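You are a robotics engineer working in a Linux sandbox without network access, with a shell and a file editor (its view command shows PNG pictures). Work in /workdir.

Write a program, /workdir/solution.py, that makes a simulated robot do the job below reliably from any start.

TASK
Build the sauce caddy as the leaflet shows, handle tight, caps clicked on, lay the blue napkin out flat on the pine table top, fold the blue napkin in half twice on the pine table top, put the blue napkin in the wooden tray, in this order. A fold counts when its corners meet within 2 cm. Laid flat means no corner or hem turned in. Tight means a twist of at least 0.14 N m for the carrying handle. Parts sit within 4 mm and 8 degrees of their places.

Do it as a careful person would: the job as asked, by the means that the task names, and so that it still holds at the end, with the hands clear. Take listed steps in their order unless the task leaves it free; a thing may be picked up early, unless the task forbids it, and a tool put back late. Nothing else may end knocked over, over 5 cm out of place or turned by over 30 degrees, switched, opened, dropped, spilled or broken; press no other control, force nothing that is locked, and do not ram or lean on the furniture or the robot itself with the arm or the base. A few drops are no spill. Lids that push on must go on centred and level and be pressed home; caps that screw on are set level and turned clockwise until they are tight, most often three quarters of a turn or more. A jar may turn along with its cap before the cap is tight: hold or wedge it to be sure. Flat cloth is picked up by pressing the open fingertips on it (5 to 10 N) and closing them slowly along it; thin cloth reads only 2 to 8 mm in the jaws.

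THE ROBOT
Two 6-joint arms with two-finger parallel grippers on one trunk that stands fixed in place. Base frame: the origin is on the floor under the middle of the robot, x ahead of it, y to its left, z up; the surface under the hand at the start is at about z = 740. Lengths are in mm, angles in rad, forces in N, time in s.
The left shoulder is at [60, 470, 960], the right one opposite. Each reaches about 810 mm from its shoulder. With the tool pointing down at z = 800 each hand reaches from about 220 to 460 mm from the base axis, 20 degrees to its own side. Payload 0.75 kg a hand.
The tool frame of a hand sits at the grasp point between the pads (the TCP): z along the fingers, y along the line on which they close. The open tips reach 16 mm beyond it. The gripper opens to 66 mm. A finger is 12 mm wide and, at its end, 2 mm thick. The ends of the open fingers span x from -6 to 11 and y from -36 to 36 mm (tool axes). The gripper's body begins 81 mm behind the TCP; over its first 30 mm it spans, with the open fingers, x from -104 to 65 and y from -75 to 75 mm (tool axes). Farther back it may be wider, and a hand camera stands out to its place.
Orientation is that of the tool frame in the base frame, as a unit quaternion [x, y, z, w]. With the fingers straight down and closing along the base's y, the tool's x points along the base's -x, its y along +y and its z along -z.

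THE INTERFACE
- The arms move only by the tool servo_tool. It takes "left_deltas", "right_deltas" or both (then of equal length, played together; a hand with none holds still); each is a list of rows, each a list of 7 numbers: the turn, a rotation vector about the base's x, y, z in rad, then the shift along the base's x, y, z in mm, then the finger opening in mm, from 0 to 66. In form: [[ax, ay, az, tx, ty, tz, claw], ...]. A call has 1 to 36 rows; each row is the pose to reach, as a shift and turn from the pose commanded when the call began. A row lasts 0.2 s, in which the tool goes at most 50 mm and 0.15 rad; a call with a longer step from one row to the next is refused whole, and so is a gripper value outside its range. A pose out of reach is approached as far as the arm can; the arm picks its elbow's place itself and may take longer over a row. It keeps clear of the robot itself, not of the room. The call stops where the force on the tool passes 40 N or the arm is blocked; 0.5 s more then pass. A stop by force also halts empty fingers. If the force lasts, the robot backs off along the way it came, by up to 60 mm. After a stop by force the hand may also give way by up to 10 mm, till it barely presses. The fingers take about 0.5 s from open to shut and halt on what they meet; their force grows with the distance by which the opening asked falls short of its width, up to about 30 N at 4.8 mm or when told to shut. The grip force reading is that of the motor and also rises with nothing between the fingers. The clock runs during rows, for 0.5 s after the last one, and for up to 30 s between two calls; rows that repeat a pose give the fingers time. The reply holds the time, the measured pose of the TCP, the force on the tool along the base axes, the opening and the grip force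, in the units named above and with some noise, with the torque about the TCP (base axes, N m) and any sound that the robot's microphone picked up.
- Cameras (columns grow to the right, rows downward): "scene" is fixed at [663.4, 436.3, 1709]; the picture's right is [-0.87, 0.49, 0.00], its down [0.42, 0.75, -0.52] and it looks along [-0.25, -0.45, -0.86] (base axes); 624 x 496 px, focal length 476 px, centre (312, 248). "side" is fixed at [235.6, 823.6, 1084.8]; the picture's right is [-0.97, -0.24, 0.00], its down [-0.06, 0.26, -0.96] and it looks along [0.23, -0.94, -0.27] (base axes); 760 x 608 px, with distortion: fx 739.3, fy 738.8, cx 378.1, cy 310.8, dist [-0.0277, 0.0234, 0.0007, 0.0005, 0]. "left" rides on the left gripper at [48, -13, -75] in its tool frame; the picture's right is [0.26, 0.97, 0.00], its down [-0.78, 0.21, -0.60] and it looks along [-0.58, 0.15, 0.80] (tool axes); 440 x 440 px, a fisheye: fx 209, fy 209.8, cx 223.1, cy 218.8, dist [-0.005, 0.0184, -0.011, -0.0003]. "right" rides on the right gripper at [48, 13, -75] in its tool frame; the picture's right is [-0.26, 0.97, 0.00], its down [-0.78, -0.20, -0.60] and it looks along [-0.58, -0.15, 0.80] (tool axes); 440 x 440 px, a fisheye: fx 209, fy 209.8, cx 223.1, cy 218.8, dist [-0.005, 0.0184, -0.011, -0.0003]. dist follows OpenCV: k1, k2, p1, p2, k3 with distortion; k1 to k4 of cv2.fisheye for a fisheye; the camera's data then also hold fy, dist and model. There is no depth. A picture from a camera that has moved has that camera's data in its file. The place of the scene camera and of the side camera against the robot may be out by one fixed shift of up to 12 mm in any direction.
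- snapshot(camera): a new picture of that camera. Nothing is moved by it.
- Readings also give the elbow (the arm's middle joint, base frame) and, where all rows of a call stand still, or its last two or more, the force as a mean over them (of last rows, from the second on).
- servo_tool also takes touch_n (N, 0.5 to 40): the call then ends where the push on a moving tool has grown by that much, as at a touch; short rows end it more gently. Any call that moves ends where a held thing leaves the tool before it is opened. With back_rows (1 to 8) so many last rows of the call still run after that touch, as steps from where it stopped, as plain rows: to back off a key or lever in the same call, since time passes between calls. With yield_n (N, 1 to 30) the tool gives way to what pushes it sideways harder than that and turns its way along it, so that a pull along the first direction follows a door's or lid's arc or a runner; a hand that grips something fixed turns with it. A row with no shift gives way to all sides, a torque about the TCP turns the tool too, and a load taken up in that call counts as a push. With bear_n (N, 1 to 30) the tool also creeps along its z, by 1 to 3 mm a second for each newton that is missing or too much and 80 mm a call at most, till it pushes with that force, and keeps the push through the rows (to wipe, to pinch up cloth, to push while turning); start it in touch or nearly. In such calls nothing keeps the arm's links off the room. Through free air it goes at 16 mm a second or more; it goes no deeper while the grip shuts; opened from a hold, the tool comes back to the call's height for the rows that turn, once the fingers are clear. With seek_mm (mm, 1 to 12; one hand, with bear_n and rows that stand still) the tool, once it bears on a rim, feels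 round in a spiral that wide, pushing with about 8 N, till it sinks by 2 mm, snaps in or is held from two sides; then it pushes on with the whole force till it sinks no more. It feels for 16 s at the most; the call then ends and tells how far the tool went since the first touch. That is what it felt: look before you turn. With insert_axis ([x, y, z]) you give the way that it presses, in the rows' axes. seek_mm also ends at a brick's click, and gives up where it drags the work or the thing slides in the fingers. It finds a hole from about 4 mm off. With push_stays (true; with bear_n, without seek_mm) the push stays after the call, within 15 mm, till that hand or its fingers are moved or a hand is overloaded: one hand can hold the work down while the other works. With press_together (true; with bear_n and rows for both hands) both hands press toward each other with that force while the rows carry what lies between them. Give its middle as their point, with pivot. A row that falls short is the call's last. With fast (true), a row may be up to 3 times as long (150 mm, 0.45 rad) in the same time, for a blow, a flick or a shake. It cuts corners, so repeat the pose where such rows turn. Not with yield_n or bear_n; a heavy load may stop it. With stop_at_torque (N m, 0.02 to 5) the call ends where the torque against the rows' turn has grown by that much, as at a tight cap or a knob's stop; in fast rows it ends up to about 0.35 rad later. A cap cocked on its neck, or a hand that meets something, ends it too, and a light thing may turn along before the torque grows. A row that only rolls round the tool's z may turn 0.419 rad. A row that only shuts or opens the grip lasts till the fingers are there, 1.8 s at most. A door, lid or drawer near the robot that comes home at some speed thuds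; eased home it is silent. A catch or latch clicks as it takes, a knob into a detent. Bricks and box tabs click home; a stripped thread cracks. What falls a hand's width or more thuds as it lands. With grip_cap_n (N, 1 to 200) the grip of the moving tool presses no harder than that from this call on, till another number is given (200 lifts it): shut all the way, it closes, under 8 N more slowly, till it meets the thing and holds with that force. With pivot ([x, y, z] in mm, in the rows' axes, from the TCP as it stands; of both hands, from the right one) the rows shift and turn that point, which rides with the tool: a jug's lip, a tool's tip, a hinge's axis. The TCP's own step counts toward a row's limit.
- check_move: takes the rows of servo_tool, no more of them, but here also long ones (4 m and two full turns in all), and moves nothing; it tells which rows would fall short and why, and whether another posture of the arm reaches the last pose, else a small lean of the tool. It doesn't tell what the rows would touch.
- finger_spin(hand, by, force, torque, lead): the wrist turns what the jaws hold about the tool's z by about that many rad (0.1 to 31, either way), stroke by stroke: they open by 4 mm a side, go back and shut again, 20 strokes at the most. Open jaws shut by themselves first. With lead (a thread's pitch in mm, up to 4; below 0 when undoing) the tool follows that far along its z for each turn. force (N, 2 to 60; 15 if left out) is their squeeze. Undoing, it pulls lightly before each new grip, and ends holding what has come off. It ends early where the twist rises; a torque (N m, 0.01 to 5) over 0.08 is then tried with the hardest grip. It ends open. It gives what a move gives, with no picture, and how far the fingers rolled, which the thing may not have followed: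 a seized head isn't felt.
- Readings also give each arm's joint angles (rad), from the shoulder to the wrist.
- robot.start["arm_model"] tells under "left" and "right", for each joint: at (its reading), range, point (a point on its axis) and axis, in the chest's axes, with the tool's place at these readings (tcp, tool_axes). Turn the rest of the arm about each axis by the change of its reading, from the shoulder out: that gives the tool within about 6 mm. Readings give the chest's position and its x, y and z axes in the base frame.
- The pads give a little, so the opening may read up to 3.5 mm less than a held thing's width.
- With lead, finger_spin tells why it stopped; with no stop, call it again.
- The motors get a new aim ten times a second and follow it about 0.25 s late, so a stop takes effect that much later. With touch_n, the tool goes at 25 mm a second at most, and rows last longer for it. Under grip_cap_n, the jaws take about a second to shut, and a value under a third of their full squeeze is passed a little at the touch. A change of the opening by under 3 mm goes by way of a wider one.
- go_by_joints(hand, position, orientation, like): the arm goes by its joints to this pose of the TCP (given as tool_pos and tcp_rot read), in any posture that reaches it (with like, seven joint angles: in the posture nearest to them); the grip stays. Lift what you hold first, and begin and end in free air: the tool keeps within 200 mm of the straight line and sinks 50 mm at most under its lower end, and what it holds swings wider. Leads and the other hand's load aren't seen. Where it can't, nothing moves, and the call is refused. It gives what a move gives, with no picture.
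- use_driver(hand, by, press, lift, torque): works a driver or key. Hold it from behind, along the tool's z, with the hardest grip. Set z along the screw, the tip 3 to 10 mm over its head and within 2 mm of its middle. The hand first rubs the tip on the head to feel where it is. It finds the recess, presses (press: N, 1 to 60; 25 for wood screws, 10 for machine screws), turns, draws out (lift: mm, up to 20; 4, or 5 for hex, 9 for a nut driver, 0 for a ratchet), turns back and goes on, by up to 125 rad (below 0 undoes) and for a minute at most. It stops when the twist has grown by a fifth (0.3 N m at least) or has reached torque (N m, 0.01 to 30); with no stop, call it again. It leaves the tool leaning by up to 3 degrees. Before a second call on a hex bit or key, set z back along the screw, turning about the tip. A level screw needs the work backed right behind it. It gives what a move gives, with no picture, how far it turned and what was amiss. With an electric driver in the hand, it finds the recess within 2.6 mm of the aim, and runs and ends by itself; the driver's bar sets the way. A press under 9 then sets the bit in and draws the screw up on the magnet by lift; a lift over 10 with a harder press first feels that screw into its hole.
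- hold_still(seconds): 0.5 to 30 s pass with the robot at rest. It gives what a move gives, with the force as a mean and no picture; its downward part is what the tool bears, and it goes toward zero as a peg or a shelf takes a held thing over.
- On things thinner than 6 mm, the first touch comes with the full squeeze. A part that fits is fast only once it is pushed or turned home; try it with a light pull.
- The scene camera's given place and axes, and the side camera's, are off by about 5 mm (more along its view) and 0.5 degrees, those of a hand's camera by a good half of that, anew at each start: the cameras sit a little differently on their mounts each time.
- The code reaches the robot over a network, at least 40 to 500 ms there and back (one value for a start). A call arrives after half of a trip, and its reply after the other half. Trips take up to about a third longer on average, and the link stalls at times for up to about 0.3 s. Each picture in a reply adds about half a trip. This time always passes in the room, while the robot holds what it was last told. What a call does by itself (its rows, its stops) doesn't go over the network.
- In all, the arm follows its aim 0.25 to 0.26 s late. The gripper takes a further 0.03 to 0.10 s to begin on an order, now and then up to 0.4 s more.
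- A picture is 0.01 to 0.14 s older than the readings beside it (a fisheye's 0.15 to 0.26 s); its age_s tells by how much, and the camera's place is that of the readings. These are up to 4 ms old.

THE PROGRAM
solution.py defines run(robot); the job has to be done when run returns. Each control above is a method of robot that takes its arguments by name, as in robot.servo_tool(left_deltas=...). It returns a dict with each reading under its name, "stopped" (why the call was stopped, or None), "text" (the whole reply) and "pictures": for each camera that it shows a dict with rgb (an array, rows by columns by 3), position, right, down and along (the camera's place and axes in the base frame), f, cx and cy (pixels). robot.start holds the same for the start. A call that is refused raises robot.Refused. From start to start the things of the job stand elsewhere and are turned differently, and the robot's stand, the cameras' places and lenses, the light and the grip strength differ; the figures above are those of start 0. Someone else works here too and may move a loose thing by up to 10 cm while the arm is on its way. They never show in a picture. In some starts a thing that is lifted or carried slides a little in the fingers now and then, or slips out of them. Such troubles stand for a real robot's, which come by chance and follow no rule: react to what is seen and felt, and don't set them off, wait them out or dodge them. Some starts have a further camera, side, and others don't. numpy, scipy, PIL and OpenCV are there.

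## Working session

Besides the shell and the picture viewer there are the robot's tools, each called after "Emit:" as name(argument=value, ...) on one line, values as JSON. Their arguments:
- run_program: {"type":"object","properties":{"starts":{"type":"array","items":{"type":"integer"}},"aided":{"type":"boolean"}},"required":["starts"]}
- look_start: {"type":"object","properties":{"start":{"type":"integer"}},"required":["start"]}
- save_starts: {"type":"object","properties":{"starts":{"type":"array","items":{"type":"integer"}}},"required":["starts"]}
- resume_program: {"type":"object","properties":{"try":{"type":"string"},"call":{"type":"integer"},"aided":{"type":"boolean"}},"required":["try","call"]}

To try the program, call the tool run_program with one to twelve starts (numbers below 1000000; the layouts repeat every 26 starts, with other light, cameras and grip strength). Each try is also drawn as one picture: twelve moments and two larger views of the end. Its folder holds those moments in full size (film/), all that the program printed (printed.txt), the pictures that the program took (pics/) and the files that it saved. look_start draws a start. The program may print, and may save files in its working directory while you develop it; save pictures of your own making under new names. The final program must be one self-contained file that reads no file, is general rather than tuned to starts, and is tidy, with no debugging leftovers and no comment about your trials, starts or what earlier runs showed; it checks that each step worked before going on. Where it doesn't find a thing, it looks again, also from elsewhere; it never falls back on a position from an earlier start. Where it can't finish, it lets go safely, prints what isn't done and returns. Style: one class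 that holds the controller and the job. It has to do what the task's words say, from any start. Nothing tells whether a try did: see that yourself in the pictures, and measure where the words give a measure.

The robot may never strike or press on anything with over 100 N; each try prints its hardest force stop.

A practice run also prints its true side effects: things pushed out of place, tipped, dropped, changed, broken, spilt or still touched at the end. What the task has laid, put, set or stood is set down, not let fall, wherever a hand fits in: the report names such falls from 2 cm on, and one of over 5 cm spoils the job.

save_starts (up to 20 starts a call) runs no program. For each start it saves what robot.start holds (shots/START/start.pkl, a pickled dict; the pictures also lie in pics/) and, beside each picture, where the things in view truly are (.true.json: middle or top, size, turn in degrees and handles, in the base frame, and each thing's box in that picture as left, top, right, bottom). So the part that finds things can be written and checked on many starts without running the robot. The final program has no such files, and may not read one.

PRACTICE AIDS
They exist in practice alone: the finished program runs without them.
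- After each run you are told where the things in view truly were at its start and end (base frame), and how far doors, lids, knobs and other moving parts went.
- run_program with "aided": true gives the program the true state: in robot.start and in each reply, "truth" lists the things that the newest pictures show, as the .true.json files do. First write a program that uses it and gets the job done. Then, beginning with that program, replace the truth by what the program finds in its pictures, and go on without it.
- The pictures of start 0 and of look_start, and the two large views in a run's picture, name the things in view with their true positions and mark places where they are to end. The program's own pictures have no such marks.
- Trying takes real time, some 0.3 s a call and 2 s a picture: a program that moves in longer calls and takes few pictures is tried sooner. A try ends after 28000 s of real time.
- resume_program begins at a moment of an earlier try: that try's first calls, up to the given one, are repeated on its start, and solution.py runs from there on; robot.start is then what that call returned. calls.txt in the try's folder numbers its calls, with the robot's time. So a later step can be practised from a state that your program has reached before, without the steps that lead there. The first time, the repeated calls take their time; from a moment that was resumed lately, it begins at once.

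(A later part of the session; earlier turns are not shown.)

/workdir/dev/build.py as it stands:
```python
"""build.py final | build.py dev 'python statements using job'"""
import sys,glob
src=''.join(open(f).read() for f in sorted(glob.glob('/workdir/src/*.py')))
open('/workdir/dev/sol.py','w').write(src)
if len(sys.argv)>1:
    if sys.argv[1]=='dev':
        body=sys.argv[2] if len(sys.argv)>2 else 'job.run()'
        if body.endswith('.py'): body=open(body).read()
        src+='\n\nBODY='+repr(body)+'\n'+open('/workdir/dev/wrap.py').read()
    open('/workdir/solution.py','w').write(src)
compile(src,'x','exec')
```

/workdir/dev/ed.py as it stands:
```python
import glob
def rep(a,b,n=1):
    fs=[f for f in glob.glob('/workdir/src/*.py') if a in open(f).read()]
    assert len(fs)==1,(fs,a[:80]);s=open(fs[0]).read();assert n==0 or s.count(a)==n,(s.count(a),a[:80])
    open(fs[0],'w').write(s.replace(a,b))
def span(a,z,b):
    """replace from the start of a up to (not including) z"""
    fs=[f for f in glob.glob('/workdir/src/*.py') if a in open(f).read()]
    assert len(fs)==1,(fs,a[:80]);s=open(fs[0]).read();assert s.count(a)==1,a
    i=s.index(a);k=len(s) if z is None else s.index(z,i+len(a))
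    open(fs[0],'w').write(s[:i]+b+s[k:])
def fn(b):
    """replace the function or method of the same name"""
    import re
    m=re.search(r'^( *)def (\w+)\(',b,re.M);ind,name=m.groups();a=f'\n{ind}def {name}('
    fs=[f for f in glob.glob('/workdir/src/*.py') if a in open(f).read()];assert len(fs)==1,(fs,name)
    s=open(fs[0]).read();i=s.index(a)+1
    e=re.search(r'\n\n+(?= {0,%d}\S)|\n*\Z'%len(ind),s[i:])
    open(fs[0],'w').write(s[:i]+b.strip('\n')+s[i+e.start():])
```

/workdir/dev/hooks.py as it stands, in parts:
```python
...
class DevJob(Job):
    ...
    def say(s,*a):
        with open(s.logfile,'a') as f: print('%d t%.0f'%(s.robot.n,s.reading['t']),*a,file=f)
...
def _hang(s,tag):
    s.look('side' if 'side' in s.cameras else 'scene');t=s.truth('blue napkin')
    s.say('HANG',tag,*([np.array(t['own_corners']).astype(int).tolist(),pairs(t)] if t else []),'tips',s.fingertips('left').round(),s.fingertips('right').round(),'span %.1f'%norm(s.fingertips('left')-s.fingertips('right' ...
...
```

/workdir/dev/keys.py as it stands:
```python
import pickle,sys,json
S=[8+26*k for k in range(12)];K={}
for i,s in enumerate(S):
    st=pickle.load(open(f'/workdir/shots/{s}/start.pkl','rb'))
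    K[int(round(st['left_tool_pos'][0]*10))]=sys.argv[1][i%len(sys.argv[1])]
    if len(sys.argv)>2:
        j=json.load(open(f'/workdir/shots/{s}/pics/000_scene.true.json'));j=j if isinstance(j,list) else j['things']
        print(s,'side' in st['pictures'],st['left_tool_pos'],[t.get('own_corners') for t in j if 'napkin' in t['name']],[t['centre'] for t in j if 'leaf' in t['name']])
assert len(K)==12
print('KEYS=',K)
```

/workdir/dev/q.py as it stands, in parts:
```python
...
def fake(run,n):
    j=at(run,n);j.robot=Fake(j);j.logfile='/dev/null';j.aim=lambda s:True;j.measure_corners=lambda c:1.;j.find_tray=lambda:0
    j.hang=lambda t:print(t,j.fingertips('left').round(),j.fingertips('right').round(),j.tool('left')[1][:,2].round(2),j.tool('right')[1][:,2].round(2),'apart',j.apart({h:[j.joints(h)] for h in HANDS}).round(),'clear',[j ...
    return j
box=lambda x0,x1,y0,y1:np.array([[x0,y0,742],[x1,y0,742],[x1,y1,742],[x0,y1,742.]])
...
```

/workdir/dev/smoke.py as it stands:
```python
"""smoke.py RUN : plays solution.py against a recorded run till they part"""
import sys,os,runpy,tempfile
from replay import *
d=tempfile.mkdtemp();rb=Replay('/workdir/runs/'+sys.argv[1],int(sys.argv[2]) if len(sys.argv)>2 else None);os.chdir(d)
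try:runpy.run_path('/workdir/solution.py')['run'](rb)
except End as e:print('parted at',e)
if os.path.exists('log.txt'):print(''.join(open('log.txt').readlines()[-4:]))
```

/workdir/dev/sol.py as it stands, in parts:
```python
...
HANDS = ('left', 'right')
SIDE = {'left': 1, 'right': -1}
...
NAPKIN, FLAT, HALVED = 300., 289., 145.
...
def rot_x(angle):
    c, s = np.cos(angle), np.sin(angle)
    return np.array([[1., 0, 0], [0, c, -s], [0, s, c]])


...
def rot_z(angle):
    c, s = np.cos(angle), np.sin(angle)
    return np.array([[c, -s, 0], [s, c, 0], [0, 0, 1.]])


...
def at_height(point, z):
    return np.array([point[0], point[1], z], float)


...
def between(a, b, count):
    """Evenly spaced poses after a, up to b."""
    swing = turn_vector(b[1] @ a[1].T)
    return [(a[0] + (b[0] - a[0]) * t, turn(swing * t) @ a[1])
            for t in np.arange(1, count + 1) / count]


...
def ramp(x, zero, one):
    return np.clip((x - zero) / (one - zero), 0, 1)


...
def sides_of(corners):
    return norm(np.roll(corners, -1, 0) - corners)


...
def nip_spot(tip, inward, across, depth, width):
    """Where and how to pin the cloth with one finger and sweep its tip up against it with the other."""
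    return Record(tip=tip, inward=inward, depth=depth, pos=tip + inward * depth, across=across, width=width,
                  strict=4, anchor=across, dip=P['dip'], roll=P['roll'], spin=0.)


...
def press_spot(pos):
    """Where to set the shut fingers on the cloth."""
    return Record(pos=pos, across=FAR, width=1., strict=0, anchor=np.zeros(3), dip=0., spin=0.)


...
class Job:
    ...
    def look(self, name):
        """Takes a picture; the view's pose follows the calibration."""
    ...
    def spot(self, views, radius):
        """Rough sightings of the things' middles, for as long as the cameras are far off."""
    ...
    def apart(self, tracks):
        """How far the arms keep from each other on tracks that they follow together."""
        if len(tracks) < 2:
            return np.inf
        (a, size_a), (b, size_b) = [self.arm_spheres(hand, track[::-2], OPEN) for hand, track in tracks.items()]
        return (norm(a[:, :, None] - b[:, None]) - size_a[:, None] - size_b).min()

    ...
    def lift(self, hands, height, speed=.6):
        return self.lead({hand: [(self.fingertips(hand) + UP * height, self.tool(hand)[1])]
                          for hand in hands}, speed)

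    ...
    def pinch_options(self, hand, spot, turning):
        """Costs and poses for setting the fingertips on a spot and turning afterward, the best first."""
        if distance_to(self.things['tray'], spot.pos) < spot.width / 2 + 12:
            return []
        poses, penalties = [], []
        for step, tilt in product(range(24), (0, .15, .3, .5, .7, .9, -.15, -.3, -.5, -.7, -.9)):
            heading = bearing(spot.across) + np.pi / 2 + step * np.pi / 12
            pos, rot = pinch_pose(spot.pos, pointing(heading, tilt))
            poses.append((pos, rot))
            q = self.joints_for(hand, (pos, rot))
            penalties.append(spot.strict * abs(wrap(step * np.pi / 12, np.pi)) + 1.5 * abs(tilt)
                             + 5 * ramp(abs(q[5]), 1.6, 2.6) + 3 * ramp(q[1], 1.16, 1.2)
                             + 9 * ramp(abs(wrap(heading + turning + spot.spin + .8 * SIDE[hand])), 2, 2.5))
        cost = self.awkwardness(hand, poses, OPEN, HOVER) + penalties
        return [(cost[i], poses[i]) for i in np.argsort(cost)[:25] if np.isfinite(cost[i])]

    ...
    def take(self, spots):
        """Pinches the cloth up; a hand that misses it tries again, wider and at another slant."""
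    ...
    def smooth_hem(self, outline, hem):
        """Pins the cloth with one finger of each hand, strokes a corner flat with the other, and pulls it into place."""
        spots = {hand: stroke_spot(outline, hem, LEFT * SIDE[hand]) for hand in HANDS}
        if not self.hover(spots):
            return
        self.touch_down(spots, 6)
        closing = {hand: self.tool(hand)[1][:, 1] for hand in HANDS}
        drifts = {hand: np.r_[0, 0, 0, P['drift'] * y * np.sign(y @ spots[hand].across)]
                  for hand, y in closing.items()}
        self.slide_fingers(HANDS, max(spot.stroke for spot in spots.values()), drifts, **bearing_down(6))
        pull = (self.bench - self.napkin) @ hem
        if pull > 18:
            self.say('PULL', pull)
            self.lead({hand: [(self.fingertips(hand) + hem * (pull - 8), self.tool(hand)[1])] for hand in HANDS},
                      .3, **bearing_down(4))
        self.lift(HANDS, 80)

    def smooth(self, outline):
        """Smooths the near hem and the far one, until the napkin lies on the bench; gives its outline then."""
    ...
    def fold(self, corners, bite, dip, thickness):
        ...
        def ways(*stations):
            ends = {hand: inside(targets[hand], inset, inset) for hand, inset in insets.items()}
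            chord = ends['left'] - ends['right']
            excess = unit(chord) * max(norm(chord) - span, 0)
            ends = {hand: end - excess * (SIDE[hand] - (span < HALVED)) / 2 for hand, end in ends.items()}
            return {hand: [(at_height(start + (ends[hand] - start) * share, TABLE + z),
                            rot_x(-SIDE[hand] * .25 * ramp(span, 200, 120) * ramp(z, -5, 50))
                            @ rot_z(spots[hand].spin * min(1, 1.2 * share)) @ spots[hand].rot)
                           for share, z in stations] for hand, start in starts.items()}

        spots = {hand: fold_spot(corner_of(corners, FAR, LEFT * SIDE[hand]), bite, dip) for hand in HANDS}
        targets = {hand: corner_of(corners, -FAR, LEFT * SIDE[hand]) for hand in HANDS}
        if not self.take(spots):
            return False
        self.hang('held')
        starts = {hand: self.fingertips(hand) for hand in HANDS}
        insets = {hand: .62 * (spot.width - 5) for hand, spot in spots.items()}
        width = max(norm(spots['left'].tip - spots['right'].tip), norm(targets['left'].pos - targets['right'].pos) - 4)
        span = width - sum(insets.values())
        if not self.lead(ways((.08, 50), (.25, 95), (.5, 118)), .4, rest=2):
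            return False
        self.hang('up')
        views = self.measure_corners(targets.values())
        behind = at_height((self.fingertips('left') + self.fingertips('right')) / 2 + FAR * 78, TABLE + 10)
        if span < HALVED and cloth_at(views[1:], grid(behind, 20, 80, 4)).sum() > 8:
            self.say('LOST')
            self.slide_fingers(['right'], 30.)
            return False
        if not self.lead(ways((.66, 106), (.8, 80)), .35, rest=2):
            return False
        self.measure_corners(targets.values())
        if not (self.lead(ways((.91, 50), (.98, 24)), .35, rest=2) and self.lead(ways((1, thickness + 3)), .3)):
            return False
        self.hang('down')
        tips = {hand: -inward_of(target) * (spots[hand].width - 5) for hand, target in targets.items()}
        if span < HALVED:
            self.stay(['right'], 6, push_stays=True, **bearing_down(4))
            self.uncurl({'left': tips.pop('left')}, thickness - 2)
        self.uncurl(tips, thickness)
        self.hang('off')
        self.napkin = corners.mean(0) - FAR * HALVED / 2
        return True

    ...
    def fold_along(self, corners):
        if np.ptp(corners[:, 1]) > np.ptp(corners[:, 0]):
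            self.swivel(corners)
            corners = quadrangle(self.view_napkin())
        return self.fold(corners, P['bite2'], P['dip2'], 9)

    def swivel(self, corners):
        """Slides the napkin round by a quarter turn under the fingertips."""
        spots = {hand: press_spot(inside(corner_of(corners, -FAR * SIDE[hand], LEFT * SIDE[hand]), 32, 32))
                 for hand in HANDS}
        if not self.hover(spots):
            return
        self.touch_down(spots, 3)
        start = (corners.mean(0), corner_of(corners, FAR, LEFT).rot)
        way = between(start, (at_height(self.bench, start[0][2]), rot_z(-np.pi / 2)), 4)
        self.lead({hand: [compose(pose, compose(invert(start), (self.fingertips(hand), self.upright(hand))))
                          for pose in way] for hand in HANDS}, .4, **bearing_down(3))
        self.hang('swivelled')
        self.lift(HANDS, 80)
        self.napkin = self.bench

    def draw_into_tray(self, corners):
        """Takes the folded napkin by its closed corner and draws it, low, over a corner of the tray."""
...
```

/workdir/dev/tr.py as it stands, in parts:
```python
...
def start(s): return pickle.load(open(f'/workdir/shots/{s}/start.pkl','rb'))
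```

```bash
cd /workdir/dev; cat ../src/80_caddy.py
```

```text
    # ------------------------------------------------------------ handling parts

    def seat(self, thing):
        """Where the part belongs, on its base as that stands now."""
        return compose((thing.base.pos, thing.base.rot), (thing.offset, np.eye(3)))

    def carried(self, hand):
        load = self.arms[hand].load
        if load is None:
            return []
        return [load] + [thing for thing in self.things.values() if thing.fitted and load.kind == 'caddy']

    def follow_up(self):
        """Moves what the hands hold along with them, and fitted parts along with their bases."""
        for hand, arm in self.arms.items():
            if arm.load is not None:
                arm.load.pos, arm.load.rot = compose(self.tool(hand), arm.hold)
        for thing in self.things.values():
            if thing.fitted:
                thing.pos, thing.rot = self.seat(thing)

    def find_plate(self, views):
        """Turns the caddy's frame so that the brass plate lies toward its -y."""
        caddy = self.things['caddy']
        sides = [caddy.rot @ rot_z(k * np.pi / 2) for k in range(4)]

        def evidence(view):
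            view = self.isolate(view, caddy)
            brass, weight = np.transpose([brassiness(view, caddy.pos, rot) for rot in sides])
            return (np.clip(brass, 0, .25) - .09) * weight

        total, unseen = sum(map(evidence, views), np.zeros(4)), [0, 1, 2, 3]
        while unseen and not (total.max() > .15 and np.sort(total)[2] < .01):
            side = max(unseen, key=total.__getitem__)
            unseen.remove(side)
            places = [sides[side] @ (x, -y, z) + caddy.pos
                      for x in (-80, 0, 80) for y, z in ((170, 150), (200, 190), (230, 250))]
            for view in self.look_at(sides[side] @ (0, -68, 14) + caddy.pos, places):
                total += 3 * evidence(view)
        caddy.rot = sides[total.argmax()]

    def pick(self, hand, thing, tilt):
        """Takes a part up from the table; tells whether it is in the hand."""
        arm, width = self.arms[hand], grasp_of(thing)[2]
        self.park(OTHER[hand])
        cost, heading = self.best_grasp(hand, thing, (thing.pos, thing.rot), tilt, min(OPEN, width + 22))
        planned = thing.pos

        def grasp():
            return grasp_on(thing, (thing.pos, thing.rot), heading, tilt)

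        arm.gap = OPEN
        self.travel(hand, raised(grasp(), HOVER))
        for height in (20, 0):
            if not self.recheck([self.look(hand)], thing):
                thing.pos = None
            if thing.pos is None or norm(thing.pos - planned) > 12:
                self.move(hand, self.overhead(hand, self.tool(hand), TABLE + 200))
                return False
            arm.gap = min(OPEN, width + 22)
            self.settle(hand, raised(grasp(), height), 1.5 + height / 8)
        self.grip(hand, 0.)
        if abs(self.gap(hand) + 2 - width) > 6:
            self.let_go(hand)
            return False
        pos, rot = compose(invert(self.tool(hand)), (thing.pos, thing.rot))
        middle = pos + rot[:, 2] * grasp_of(thing)[0]
        arm.load, arm.hold = thing, (pos - middle * (0, 1, 0), rot)
        self.move(hand, raised(self.tool(hand), HOVER), speed=.5, rest=2)
        return self.check_hold(hand, self.look(hand))

    def check_hold(self, hand, view):
        """Measures how the part lies in the fingers; tells whether it is still there."""
        arm = self.arms[hand]
        thing, tool = arm.load, (view.hand.pos, view.hand.rot)
        if self.gap(hand) < grasp_of(thing)[2] / 2:
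            self.let_go(hand, OPEN)
            thing.pos = None
            return False
        fits = []
        for bonus, sigma, reaches in ((.08, [.007, .01, 0, .5, .2, .5], (5, 3, 2, 2)),
                                      (0, [.02, .05, 0, 1.5, .2, 2], (14, 9, 5, 3, 2, 2))):
            thing.pos, thing.rot = compose(tool, arm.hold)
            pads = (thing.pos + thing.rot[:, 2] * grasp_of(thing)[0], tool[1])
            fits.append((self.measure([view], thing, sigma, pads, reaches) + bonus, thing.pos, thing.rot))
        arm.hold = compose(invert(tool), max(fits, key=lambda fit: fit[0])[1:])
        self.follow_up()
        return True

    def let_go(self, hand, play=14):
        """Opens the fingers till they are free, and lifts the hand off."""
        self.arms[hand].load = None
        for _ in range(3):
            self.grip(hand, min(OPEN, self.gap(hand) + play))
            if self.reading[hand + '_gripper_force'] < 2:
                break
        clear = self.overhead(hand, self.tool(hand), self.tool(hand)[0][2] + HOVER)
        if self.move(hand, clear, speed=.4, rest=2)['stopped']:
            self.move(hand, clear, speed=.4, rest=2)

    def holding_at(self, hand, pos, rot):
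        """The tool's pose, near to this rotation, at which its load stands upright at pos."""
        offset, within = self.arms[hand].hold
        axis = rot @ within[:, 2]
        rot = turn(unit(np.cross(axis, UP)) * np.arccos(np.clip(axis[2], -1, 1))) @ rot
        return pos - rot @ offset, rot

    def held_tilt(self, hand):
        axis = self.arms[hand].hold[1][:, 2]
        return np.arctan2(-axis[0], -axis[2])

    def bring(self, hand, pose, height):
        """Carries the load to above a pose; gives the tool's rotation for setting it down."""
        thing, tilt = self.arms[hand].load, self.held_tilt(hand)
        _, heading = self.best_grasp(hand, thing, pose, tilt, self.gap(hand) + 12, self.mates(thing, pose))
        rot = grasp_on(thing, pose, heading, tilt)[1]
        self.travel(hand, self.holding_at(hand, pose[0] + UP * height, rot), speed=.8)
        return rot

    def press(self, hand, force, rows, **options):
        return self.stay([hand], rows, bear_n=force, insert_axis=[0, 0, -1], **options)

    def lower(self, hand, pos):
        """Lowers the load to a place, or until it bears on something; gives the height that is left."""
        thing = self.arms[hand].load
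        for _ in range(3):
            before = thing.pos[2]
            self.move(hand, self.holding_at(hand, pos, self.tool(hand)[1]), speed=.15, rest=1, touch_n=9)
            if thing.pos[2] < pos[2] + 1.5 or thing.pos[2] > before - 2:
                break
        return thing.pos[2] - pos[2]

    def set_down(self, hand, pos):
        """Stands the load on the table; a cap may be set on its rim, and then rights itself."""
        arm, thing, tilt = self.arms[hand], self.arms[hand].load, self.held_tilt(hand)
        if thing.kind == 'cap' and thing.fall:
            spare, pads = tilt - np.clip(tilt, *CAP_TILTS), np.array(grasp_of(thing)[1])
            arm.hold = compose((pads - rot_y(-spare) @ pads, rot_y(-spare)), arm.hold)
            pos = pos + UP * 9 * np.sin(min(abs(spare) * 1.5, 1.5))
        rot = self.bring(hand, (pos, np.eye(3)), 30)
        if self.check_hold(hand, self.look(hand)):
            self.settle(hand, self.holding_at(hand, pos + UP * 10, rot), 2.)
            self.lower(hand, pos)
            self.let_go(hand, 50 if thing.fall else 22)
            thing.pos, thing.rot, thing.fall = None if thing.fall else pos, np.eye(3), 0.

    def offer_up(self, hand, thing, height):
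        """Brings the held part to just above its seat, by sight; tells whether it is still held."""
        caddy = self.things['caddy']
        for _ in range(4):
            planned = self.seat(thing)
            rot = self.bring(hand, planned, height + 25)
            for extra, tolerance in ((7, 2.5), (0, 1.1)):
                view = self.look(hand)
                if not self.check_hold(hand, view):
                    return False
                if not self.recheck([view], caddy) and extra:
                    self.locate(caddy)
                    if norm(self.seat(thing)[0] - planned[0]) < 10:
                        self.bring(hand, planned, height + 25)
                if norm(self.seat(thing)[0] - planned[0]) >= 10:
                    break
                target = self.seat(thing)[0] + UP * (height + extra)
                self.settle(hand, self.holding_at(hand, target, rot), tolerance, 6)
            else:
                return True
        raise RuntimeError('the caddy does not stay in its place')

    def engage(self, hand, thing, rim, home):
        """Slips the held part past the rim of its seat, down to home; tells whether it went in."""
        for attempt in range(4):
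            if not self.offer_up(hand, thing, rim + 5):
                return False
            target = self.seat(thing)[0] + UP * home
            if self.lower(hand, target) > .6 * (rim - home) and attempt:
                self.press(hand, 4, 8, seek_mm=5)
            if thing.pos[2] - target[2] < .6 * (rim - home):
                return True
        raise RuntimeError(f'the {thing.name} does not go onto its seat')

    def roll(self, hand, centre, angle, **options):
        """Turns the upright hand about the vertical through a point."""
        pos, rot = self.tool(hand)
        return self.move(hand, *[(at_height(centre, pos[2]), pointing(bearing(-rot[:, 0]) + part))
                                 for part in np.linspace(0, angle, 5)[1:]], **options)

    def screw_on(self, hand, handle):
        """Turns the handle home stroke by stroke, bearing down so that the caddy can't turn along."""
        if not self.engage(hand, handle, 12, 3):
            return False
        for _ in range(10):
            self.press(hand, 14, 6)
            stroke = np.clip(SIDE[hand] * self.joints(hand)[5] + 2.3, .1, 4.8)
            tight = False
            if self.roll(hand, self.tool(hand)[0], -stroke, bear_n=14, stop_at_torque=.24)['stopped']:
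                for _ in range(3):
                    self.send({hand: [(np.zeros(3), rot_z(-.04 * min(row, 4))) for row in range(1, 7)]},
                              bear_n=16)
                    tight = self.reading[hand + '_moment'][2] > .26
                    if tight:
                        break
            self.press(hand, 1, 6)
            self.arms[hand].load, handle.fitted = None, True
            self.grip(hand, 50.)
            if tight:
                return True
            self.recheck([self.look(hand)], self.things['caddy'])
            self.roll(hand, handle.pos, 2.5 - SIDE[hand] * self.joints(hand)[5])
            heading = bearing(-self.tool(hand)[1][:, 0])
            self.settle(hand, grasp_on(handle, (handle.pos, np.eye(3)), heading, 0))
            self.grip(hand, 0.)
            if self.gap(hand) < 20:
                self.let_go(hand)
                return False
        raise RuntimeError('the handle does not come tight')

    def put_in_well(self, hand, thing):
        return self.engage(hand, thing, BOX['caddy'][2] - WELL_FLOOR, 0)

    def click_on(self, hand, cap):
        """Presses the cap onto its bottle until it is heard to snap."""
        snaps = self.snaps
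        for _ in range(3):
            if not self.engage(hand, cap, 11, 2):
                return False
            for force in (18, 25, 30):
                if self.snaps == snaps:
                    self.press(hand, force, 8)
            self.press(hand, 1, 8)
            if self.snaps > snaps:
                return True
        raise RuntimeError(f'the {cap.name} does not click on')

    def seated(self, hand, thing):
        """Lets go of a part, and tells whether it is then seen on its seat; a cap was heard to be."""
        thing.fitted = True
        self.let_go(hand, 10)
        view = self.look(hand)
        self.recheck([view], self.things['caddy'])
        return thing.kind == 'cap' or (
            self.measure([view], thing, [.01, .01, 0, 1, 1, 1], reaches=(4, 3, 2)) > .25
            and norm(thing.pos - self.seat(thing)[0]) < 4)

    def route(self, thing):
        """The hand and tilt to take a part with, and where to stand it for the other hand, if need be."""
        here = {hand: self.grasp_costs(hand, thing, (thing.pos, thing.rot), 22) for hand in HANDS}
        there = {hand: self.grasp_costs(hand, thing, self.seat(thing), 10) for hand in HANDS}
        if thing.kind == 'handle':
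            there = {hand: np.where(TILTS == 0, cost, np.inf) for hand, cost in there.items()}
        options = [((here[hand] + there[hand]).min(), hand, TILTS[(here[hand] + there[hand]).argmin()], None)
                   for hand in HANDS]
        last = min(HANDS, key=lambda hand: there[hand].min())
        for first in HANDS:
            if min(option[0] for option in options) > here[first].min() + there[last].min() + 2:
                spots = self.free_spots(thing)
                far = np.maximum(norm(spots - SHOULDER[last]), norm(spots - SHOULDER[first]) - 110)
                for spot in spots[np.argsort(far.clip(520) + norm(spots - thing.pos) / 20)[:20]]:
                    pose = (spot, np.eye(3))
                    onward = self.grasp_costs(last, thing, pose, 22, [TILTS[there[last].argmin()]])[0]
                    cost = here[first] + self.grasp_costs(first, thing, pose, 22) + onward + there[last].min()
                    brink = ramp(spot[0] - self.things['table'].pos[0] + BOX['table'][0], 110, 40)
                    options.append((cost.min() + 1 + brink, first, TILTS[cost.argmin()], spot))
        return self.cheapest(options, thing)

    def way_up(self, thing):
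        """The hand and tilt to take a fallen part with, and where to stand it up."""
        tilts = np.outer((1, -1), thing.fall - np.arange(-.6, 1.01, .1)).ravel()
        standing = tilts.clip(*CAP_TILTS) if thing.kind == 'cap' else tilts
        options, spots = [], self.free_spots(thing)
        for hand in HANDS:
            here = (self.grasp_costs(hand, thing, (thing.pos, thing.rot), 22, tilts)
                    + 8 * ramp(abs(tilts - standing), .6, 1.4))
            best = np.argsort(here)[:6]
            for spot in spots[np.argsort(abs(norm(spots - SHOULDER[hand]) - 500)
                                         + norm(spots - thing.pos) / 4 + abs(spots[:, 0] - 450) / 2)[:24:2]]:
                cost = here[best] + self.grasp_costs(hand, thing, (spot, np.eye(3)), 22, standing[best])
                options.append((cost.min(), hand, tilts[best[cost.argmin()]], spot))
        return self.cheapest(options, thing)

    @staticmethod
    def cheapest(options, thing):
        cost, *plan = min(options, key=lambda option: option[0])
        if not np.isfinite(cost):
            raise RuntimeError(f'no hand can get at the {thing.name}')
        return plan

    def room_for(self, thing, places):
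        others = [other for other in self.things.values() if other is not thing and not other.fitted]
        return np.minimum(room_among(others, places), KDTree(self.heap[:, :2]).query(places[..., :2])[0])

    def free_spots(self, thing):
        """Places on the table with room all round."""
        spots = grid(self.things['table'].pos, BOX['table'][0] - 65, BOX['table'][1], 25)
        return spots[self.room_for(thing, spots) > 50]

    def fit(self, thing, join):
        """Gets a part onto its seat, trying again until it is seen to sit there."""
        for _ in range(10):
            if thing.pos is None:
                self.locate(thing)
            hand, tilt, spot = self.way_up(thing) if thing.fall else self.route(thing)
            if not self.pick(hand, thing, tilt):
                continue
            if spot is not None:
                self.set_down(hand, spot)
            elif join(hand, thing) and self.seated(hand, thing):
                return
            else:
                thing.fitted, thing.pos = False, None
        raise RuntimeError(f'the {thing.name} would not go on')

    def nearer(self, hand):
        """Where to draw the load along the table first, as the stretched arm can't raise much."""
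        thing = self.arms[hand].load
        ways = np.linspace(thing.pos, grid(at_height(thing.pos, TABLE), 210, 210, 15), 12)
        room = self.room_for(thing, ways)
        ends = ways[-1][room.min(0) >= np.minimum(room[0] - 1, 100)]
        return ends[(norm((ends - SHOULDER[hand])[:, :2]).clip(420) + norm(ends - thing.pos) / 10).argmin()]

    def make_room(self):
        """Carries the empty caddy by its handle to where it is out of the napkin's way."""
        caddy, handle, table = (self.things[name] for name in ('caddy', 'handle', 'table'))
        hand, arm = 'left', self.arms['left']
        for _ in range(3):
            spots = grid(table.pos, *BOX['table'][:2], 10)
            cost = norm((spots - (380, self.bench[1] + 480, TABLE)) * (.5, 1, 0))
            pos = spots[(cost + 3 * np.maximum(135 - self.room_for(caddy, spots), 0)).argmin()]
            if caddy.pos[1] > pos[1] - 70:
                return
            heading = bearing(caddy.pos + pos - 2 * SHOULDER[hand])
            self.park(OTHER[hand])
            arm.gap = 55.
            self.travel(hand, raised(grasp_on(handle, (handle.pos, np.eye(3)), heading, 0), HOVER))
            self.recheck([self.look(hand)], caddy)
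            for height in (40, 0):
                self.settle(hand, raised(grasp_on(handle, (handle.pos, np.eye(3)), heading, 0), height), 2.)
            self.grip(hand, 0.)
            if self.gap(hand) > 20:
                arm.load, arm.hold = caddy, compose(invert(self.tool(hand)), (caddy.pos, caddy.rot))
                self.move(hand, self.holding_at(hand, self.nearer(hand) + UP * 6, pointing(heading)), speed=.3)
                self.move(hand, self.holding_at(hand, at_height(caddy.pos, TABLE + 35), pointing(heading)), speed=.3)
                self.travel(hand, self.holding_at(hand, pos + UP * 35, pointing(heading)), speed=.5)
                self.settle(hand, self.holding_at(hand, pos + UP * 10, pointing(heading)), 3.)
                self.lower(hand, pos)
            self.let_go(hand, 20)
            caddy.pos, caddy.rot = at_height(caddy.pos, TABLE), rot_z(bearing(caddy.rot[:, 0]))
            if not self.recheck([self.look(hand)], caddy):
                self.locate(caddy)

    def build_caddy(self):
        """Fits the parts in the leaflet's three steps; one that gives trouble is tried again later."""
        for kinds, join in ((['handle'], self.screw_on), (['salt', 'bottle'], self.put_in_well),
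                            (['cap'], self.click_on)):
            parts = [thing for thing in self.things.values() if thing.kind in kinds]
            for _ in range(2):
                parts = [part for part in parts if part.fitted or not self.attempt(self.fit, part, join)]
            if parts:
                raise RuntimeError('not fitted: ' + ', '.join(part.name for part in parts))
            if 'handle' in kinds:
                self.attempt(self.make_room)
```

```bash
cd /workdir/dev; cat > e.py <<'E'
from ed import *
rep("strict=4, anchor=across,","strict=4, upright=2., anchor=across,")
rep("strict=0, anchor=np.zeros(3)","strict=0, upright=1.5, anchor=np.zeros(3)")
rep("np.pi)) + 1.5 * abs(tilt)\n","np.pi)) + spot.upright * abs(tilt)\n")
rep("""        if not self.take(spots):
            return False
        self.hang('held')
        starts""","""        doubled = sides_of(corners).min() < 200
        if doubled:
            spots['left'].upright, spots['right'].upright, spots['right'].dip = 5., .5, .03
        if not self.take(spots):
            return False
        self.hang('held')
        self.say('TILT', [spot.rot[2, 0].round(2) for spot in spots.values()])
        starts""")
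rep("(SIDE[hand] - (span < HALVED))","(SIDE[hand] - doubled)")
rep("if span < HALVED and cloth","if doubled and cloth")
rep("if span < HALVED:","if doubled:")
rep("rot_x(-SIDE[hand] * .25 * ramp(span, 200, 120) * ramp(z, -5, 50))","rot_x(-SIDE[hand] * .25 * doubled * ramp(z, -5, 50))")
rep("""        way = between(start, (at_height(self.bench, start[0][2]), rot_z(-np.pi / 2)), 4)
""","""        place = self.bench + (-5, np.clip(70 - self.bench[1], -75, 130), 2)
        way = between(start, (place, rot_z(-np.pi / 2)), 4)
""")
rep("""        self.lift(HANDS, 80)
        self.napkin = self.bench
""","""        self.lift(HANDS, 80)
        self.napkin = place
""")
E
python3 e.py; python3 build.py; cat > q2.py <<'E'
from q import *
import sol
sol.cloth_at=lambda *a:np.zeros(1)
def F(n):
    j=fake('079_start8',n);j.measure_corners=lambda c:[0,0,0]
    ap=j.follow
    def f(tr,*a,**k):
        if len(tr)==2:print('      min apart',round(j.apart(tr)),end=' ')
        return ap(tr,*a,**k)
    j.follow=f;return j
j=F(220);j.swivel(box(275,420,-165,125))
for x,y in((270,142),(250,132),(285,150)):
    j=F(233);print(j.fold_along(box(x,x+290,y-145,y)))
for p in ((380,-355),(613,-305),(500,-500),(377,-480)):
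    j=F(262);j.things['tray'].pos=np.array([*p,740.]);print(j.draw_into_tray(box(270,415,-3,142)))
E
python3 q2.py | cut -c1-220 | grep -v "^open\|^off\|^laid"
```

```text
      min apart 93       min apart 93       min apart 95 swivelled [542. 108. 741.] [303.  33. 741.] [ 0.1  -0.07 -0.99] [ 0.    0.03 -1.  ] apart 97.0 clear [array([30.]), array([31.])]
      min apart 97       min apart 42       min apart 43       min apart 18 held [539. 111. 767.] [535.  26. 763.] [ 0.07 -0.18 -0.98] [ 0.43  0.5  -0.75] apart 20.0 clear [array([56.]), array([39.])]
      min apart 20 up [409. 119. 848.] [413.  19. 853.] [-0.04 -0.36 -0.93] [-0.05  0.8  -0.6 ] apart 45.0 clear [array([115.]), array([115.])]
      min apart 45       min apart 40       min apart 28 down [292. 120. 752.] [292.  19. 752.] [-0.12 -0.17 -0.98] [-0.41  0.55 -0.72] apart 28.0 clear [array([41.]), array([28.])]
wiped [250. 161. 750.] [292.  19. 741.] [-0.12 -0.18 -0.98] [-0.41  0.55 -0.72] apart 85.0 clear [array([31.]), array([16.])]
wiped [251. 161. 851.] [253. -19. 756.] [-0.12 -0.18 -0.98] [-0.41  0.56 -0.72] apart 119.0 clear [array([72.]), array([31.])]
True
      min apart 42       min apart 43       min apart 18 held [516. 103. 766.] [515.  16. 763.] [ 0.07 -0.18 -0.98] [ 0.43  0.5  -0.75] apart 20.0 clear [array([55.]), array([39.])]
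      min apart 20 up [388. 110. 848.] [393.   9. 853.] [-0.04 -0.36 -0.93] [-0.05  0.8  -0.6 ] apart 46.0 clear [array([118.]), array([115.])]
      min apart 46       min apart 40       min apart 28 down [272. 110. 752.] [272.   9. 752.] [-0.12 -0.17 -0.98] [-0.41  0.55 -0.72] apart 28.0 clear [array([41.]), array([28.])]
wiped [231. 150. 753.] [272.   9. 741.] [-0.12 -0.18 -0.98] [-0.41  0.55 -0.72] apart 85.0 clear [array([12.]), array([16.])]
wiped [232. 150. 854.] [233. -29. 756.] [-0.11 -0.19 -0.98] [-0.41  0.56 -0.72] apart 120.0 clear [array([56.]), array([31.])]
True
      min apart 42       min apart 43       min apart 21 held [554. 119. 767.] [554.  31. 779.] [ 0.07 -0.18 -0.98] [ 0.43  0.5  -0.75] apart 17.0 clear [array([56.]), array([55.])]
      min apart 17 up [424. 127. 847.] [428.  29. 852.] [-0.04 -0.36 -0.93] [-0.06  0.8  -0.6 ] apart 42.0 clear [array([112.]), array([115.])]
      min apart 42       min apart 41       min apart 28 down [307. 128. 752.] [307.  27. 752.] [-0.12 -0.17 -0.98] [-0.41  0.55 -0.72] apart 28.0 clear [array([37.]), array([28.])]
wiped [265. 168. 750.] [307.  27. 741.] [-0.12 -0.18 -0.98] [-0.41  0.55 -0.72] apart 85.0 clear [array([30.]), array([16.])]
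wiped [266. 169. 851.] [268. -12. 755.] [-0.12 -0.18 -0.98] [-0.41  0.56 -0.72] apart 119.0 clear [array([85.]), array([30.])]
True
held [ 284.  597. 1038.] [383.  36. 766.] [ 0.01 -0.01 -1.  ] [ 0.07  0.18 -0.98] apart 485.0 clear [array([213.]), array([55.])]
rim [ 284.  597. 1038.] [ 469. -278.  791.] [ 0.01 -0.01 -1.  ] [-0.    0.04 -1.  ] apart 775.0 clear [array([213.]), array([31.])]
mid [ 284.  597. 1038.] [ 378. -356.  806.] [ 0.01 -0.01 -1.  ] [-0.01 -0.01 -1.  ] apart 796.0 clear [array([213.]), array([96.])]
down [ 284.  597. 1038.] [ 324. -406.  749.] [ 0.01 -0.01 -1.  ] [-0.03 -0.01 -1.  ] apart 813.0 clear [array([213.]), array([34.])]
True
held [ 284.  597. 1038.] [383.  36. 766.] [ 0.01 -0.01 -1.  ] [ 0.07  0.18 -0.98] apart 485.0 clear [array([213.]), array([55.])]
rim [ 284.  597. 1038.] [ 531. -227.  785.] [ 0.01 -0.01 -1.  ] [-0.01 -0.03 -1.  ] apart 739.0 clear [array([213.]), array([27.])]
mid [ 284.  597. 1038.] [ 612. -306.  814.] [ 0.01 -0.01 -1.  ] [ 0. -0. -1.] apart 820.0 clear [array([213.]), array([11.])]
down [ 284.  597. 1038.] [ 667. -357.  771.] [ 0.01 -0.01 -1.  ] [ 0.18  0.03 -0.98] apart 854.0 clear [array([213.]), array([13.])]
True
held [ 284.  597. 1038.] [383.  36. 766.] [ 0.01 -0.01 -1.  ] [ 0.07  0.18 -0.98] apart 485.0 clear [array([213.]), array([55.])]
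rim [ 284.  597. 1038.] [ 417. -424.  779.] [ 0.01 -0.01 -1.  ] [-0.02 -0.04 -1.  ] apart 825.0 clear [array([213.]), array([22.])]
mid [ 284.  597. 1038.] [ 500. -501.  814.] [ 0.01 -0.01 -1.  ] [ 0. -0. -1.] apart 870.0 clear [array([213.]), array([77.])]
down [ 284.  597. 1038.] [ 552. -553.  760.] [ 0.01 -0.01 -1.  ] [ 0.01 -0.   -1.  ] apart 914.0 clear [array([213.]), array([39.])]
True
held [ 284.  597. 1038.] [383.  36. 766.] [ 0.01 -0.01 -1.  ] [ 0.07  0.18 -0.98] apart 485.0 clear [array([213.]), array([55.])]
rim [ 284.  597. 1038.] [ 465. -405.  789.] [ 0.01 -0.01 -1.  ] [-0.    0.03 -1.  ] apart 831.0 clear [array([213.]), array([29.])]
mid [ 284.  597. 1038.] [ 375. -481.  807.] [ 0.01 -0.01 -1.  ] [-0.01 -0.01 -1.  ] apart 845.0 clear [array([213.]), array([56.])]
down [ 284.  597. 1038.] [ 321. -530.  750.] [ 0.01 -0.01 -1.  ] [-0.03  0.   -1.  ] apart 874.0 clear [array([213.]), array([4.])]
True
```

```bash
cd /workdir/dev; cat >> hooks.py <<'E'
def _hang2(s,tag):
    _hang(s,tag)
    if tag=='off':s.look('left');s.say('CLOSE',['left'])
DevJob.hang=_hang2
E
cat wrap.py | head -40; (python3 keys.py AB; cat x2.py body) > t.py; python3 build.py dev t.py; python3 smoke.py 056_start8 | tail -3
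```

```text
import pickle, traceback, time as _time
cv2.setNumThreads(1)
class Recorder:
    def __init__(s,rb):
        s.rb=rb;s.start=rb.start;s.Refused=rb.Refused;s.f=open('rec.pkl','wb');s.n=0;s.put('start',{},rb.start)
    def put(s,name,k,r):
        r=dict(r);r['pictures']={c:{**p,'rgb':cv2.imencode('.png',p['rgb'])[1]} for c,p in r.get('pictures',{}).items()}
        pickle.dump((name,k,r),s.f);s.f.flush()
    def __getattr__(s,name):
        def f(**k):
            r=getattr(s.rb,name)(**k);s.n+=1;s.put(name,k,r);return r
        return f
exec(open('/workdir/dev/hooks.py').read())
def run(robot):
    m=__import__('re').match(r'#resume (\S+) (\d+)',BODY)
    job=DevJob.restore(Recorder(robot),m[1],int(m[2])) if m else DevJob(Recorder(robot));t0=_time.time()
    try: exec(open('/workdir/dev/cx.py').read()+BODY,{**globals(),'job':job})
    except Exception:
        job.say(traceback.format_exc());print(traceback.format_exc().splitlines()[-1])
    job.keep();job.say('END real',round(_time.time()-t0),'cpu',round(_time.process_time()))
parted at (30, 'servo_tool')
27 t38 VAR A
```

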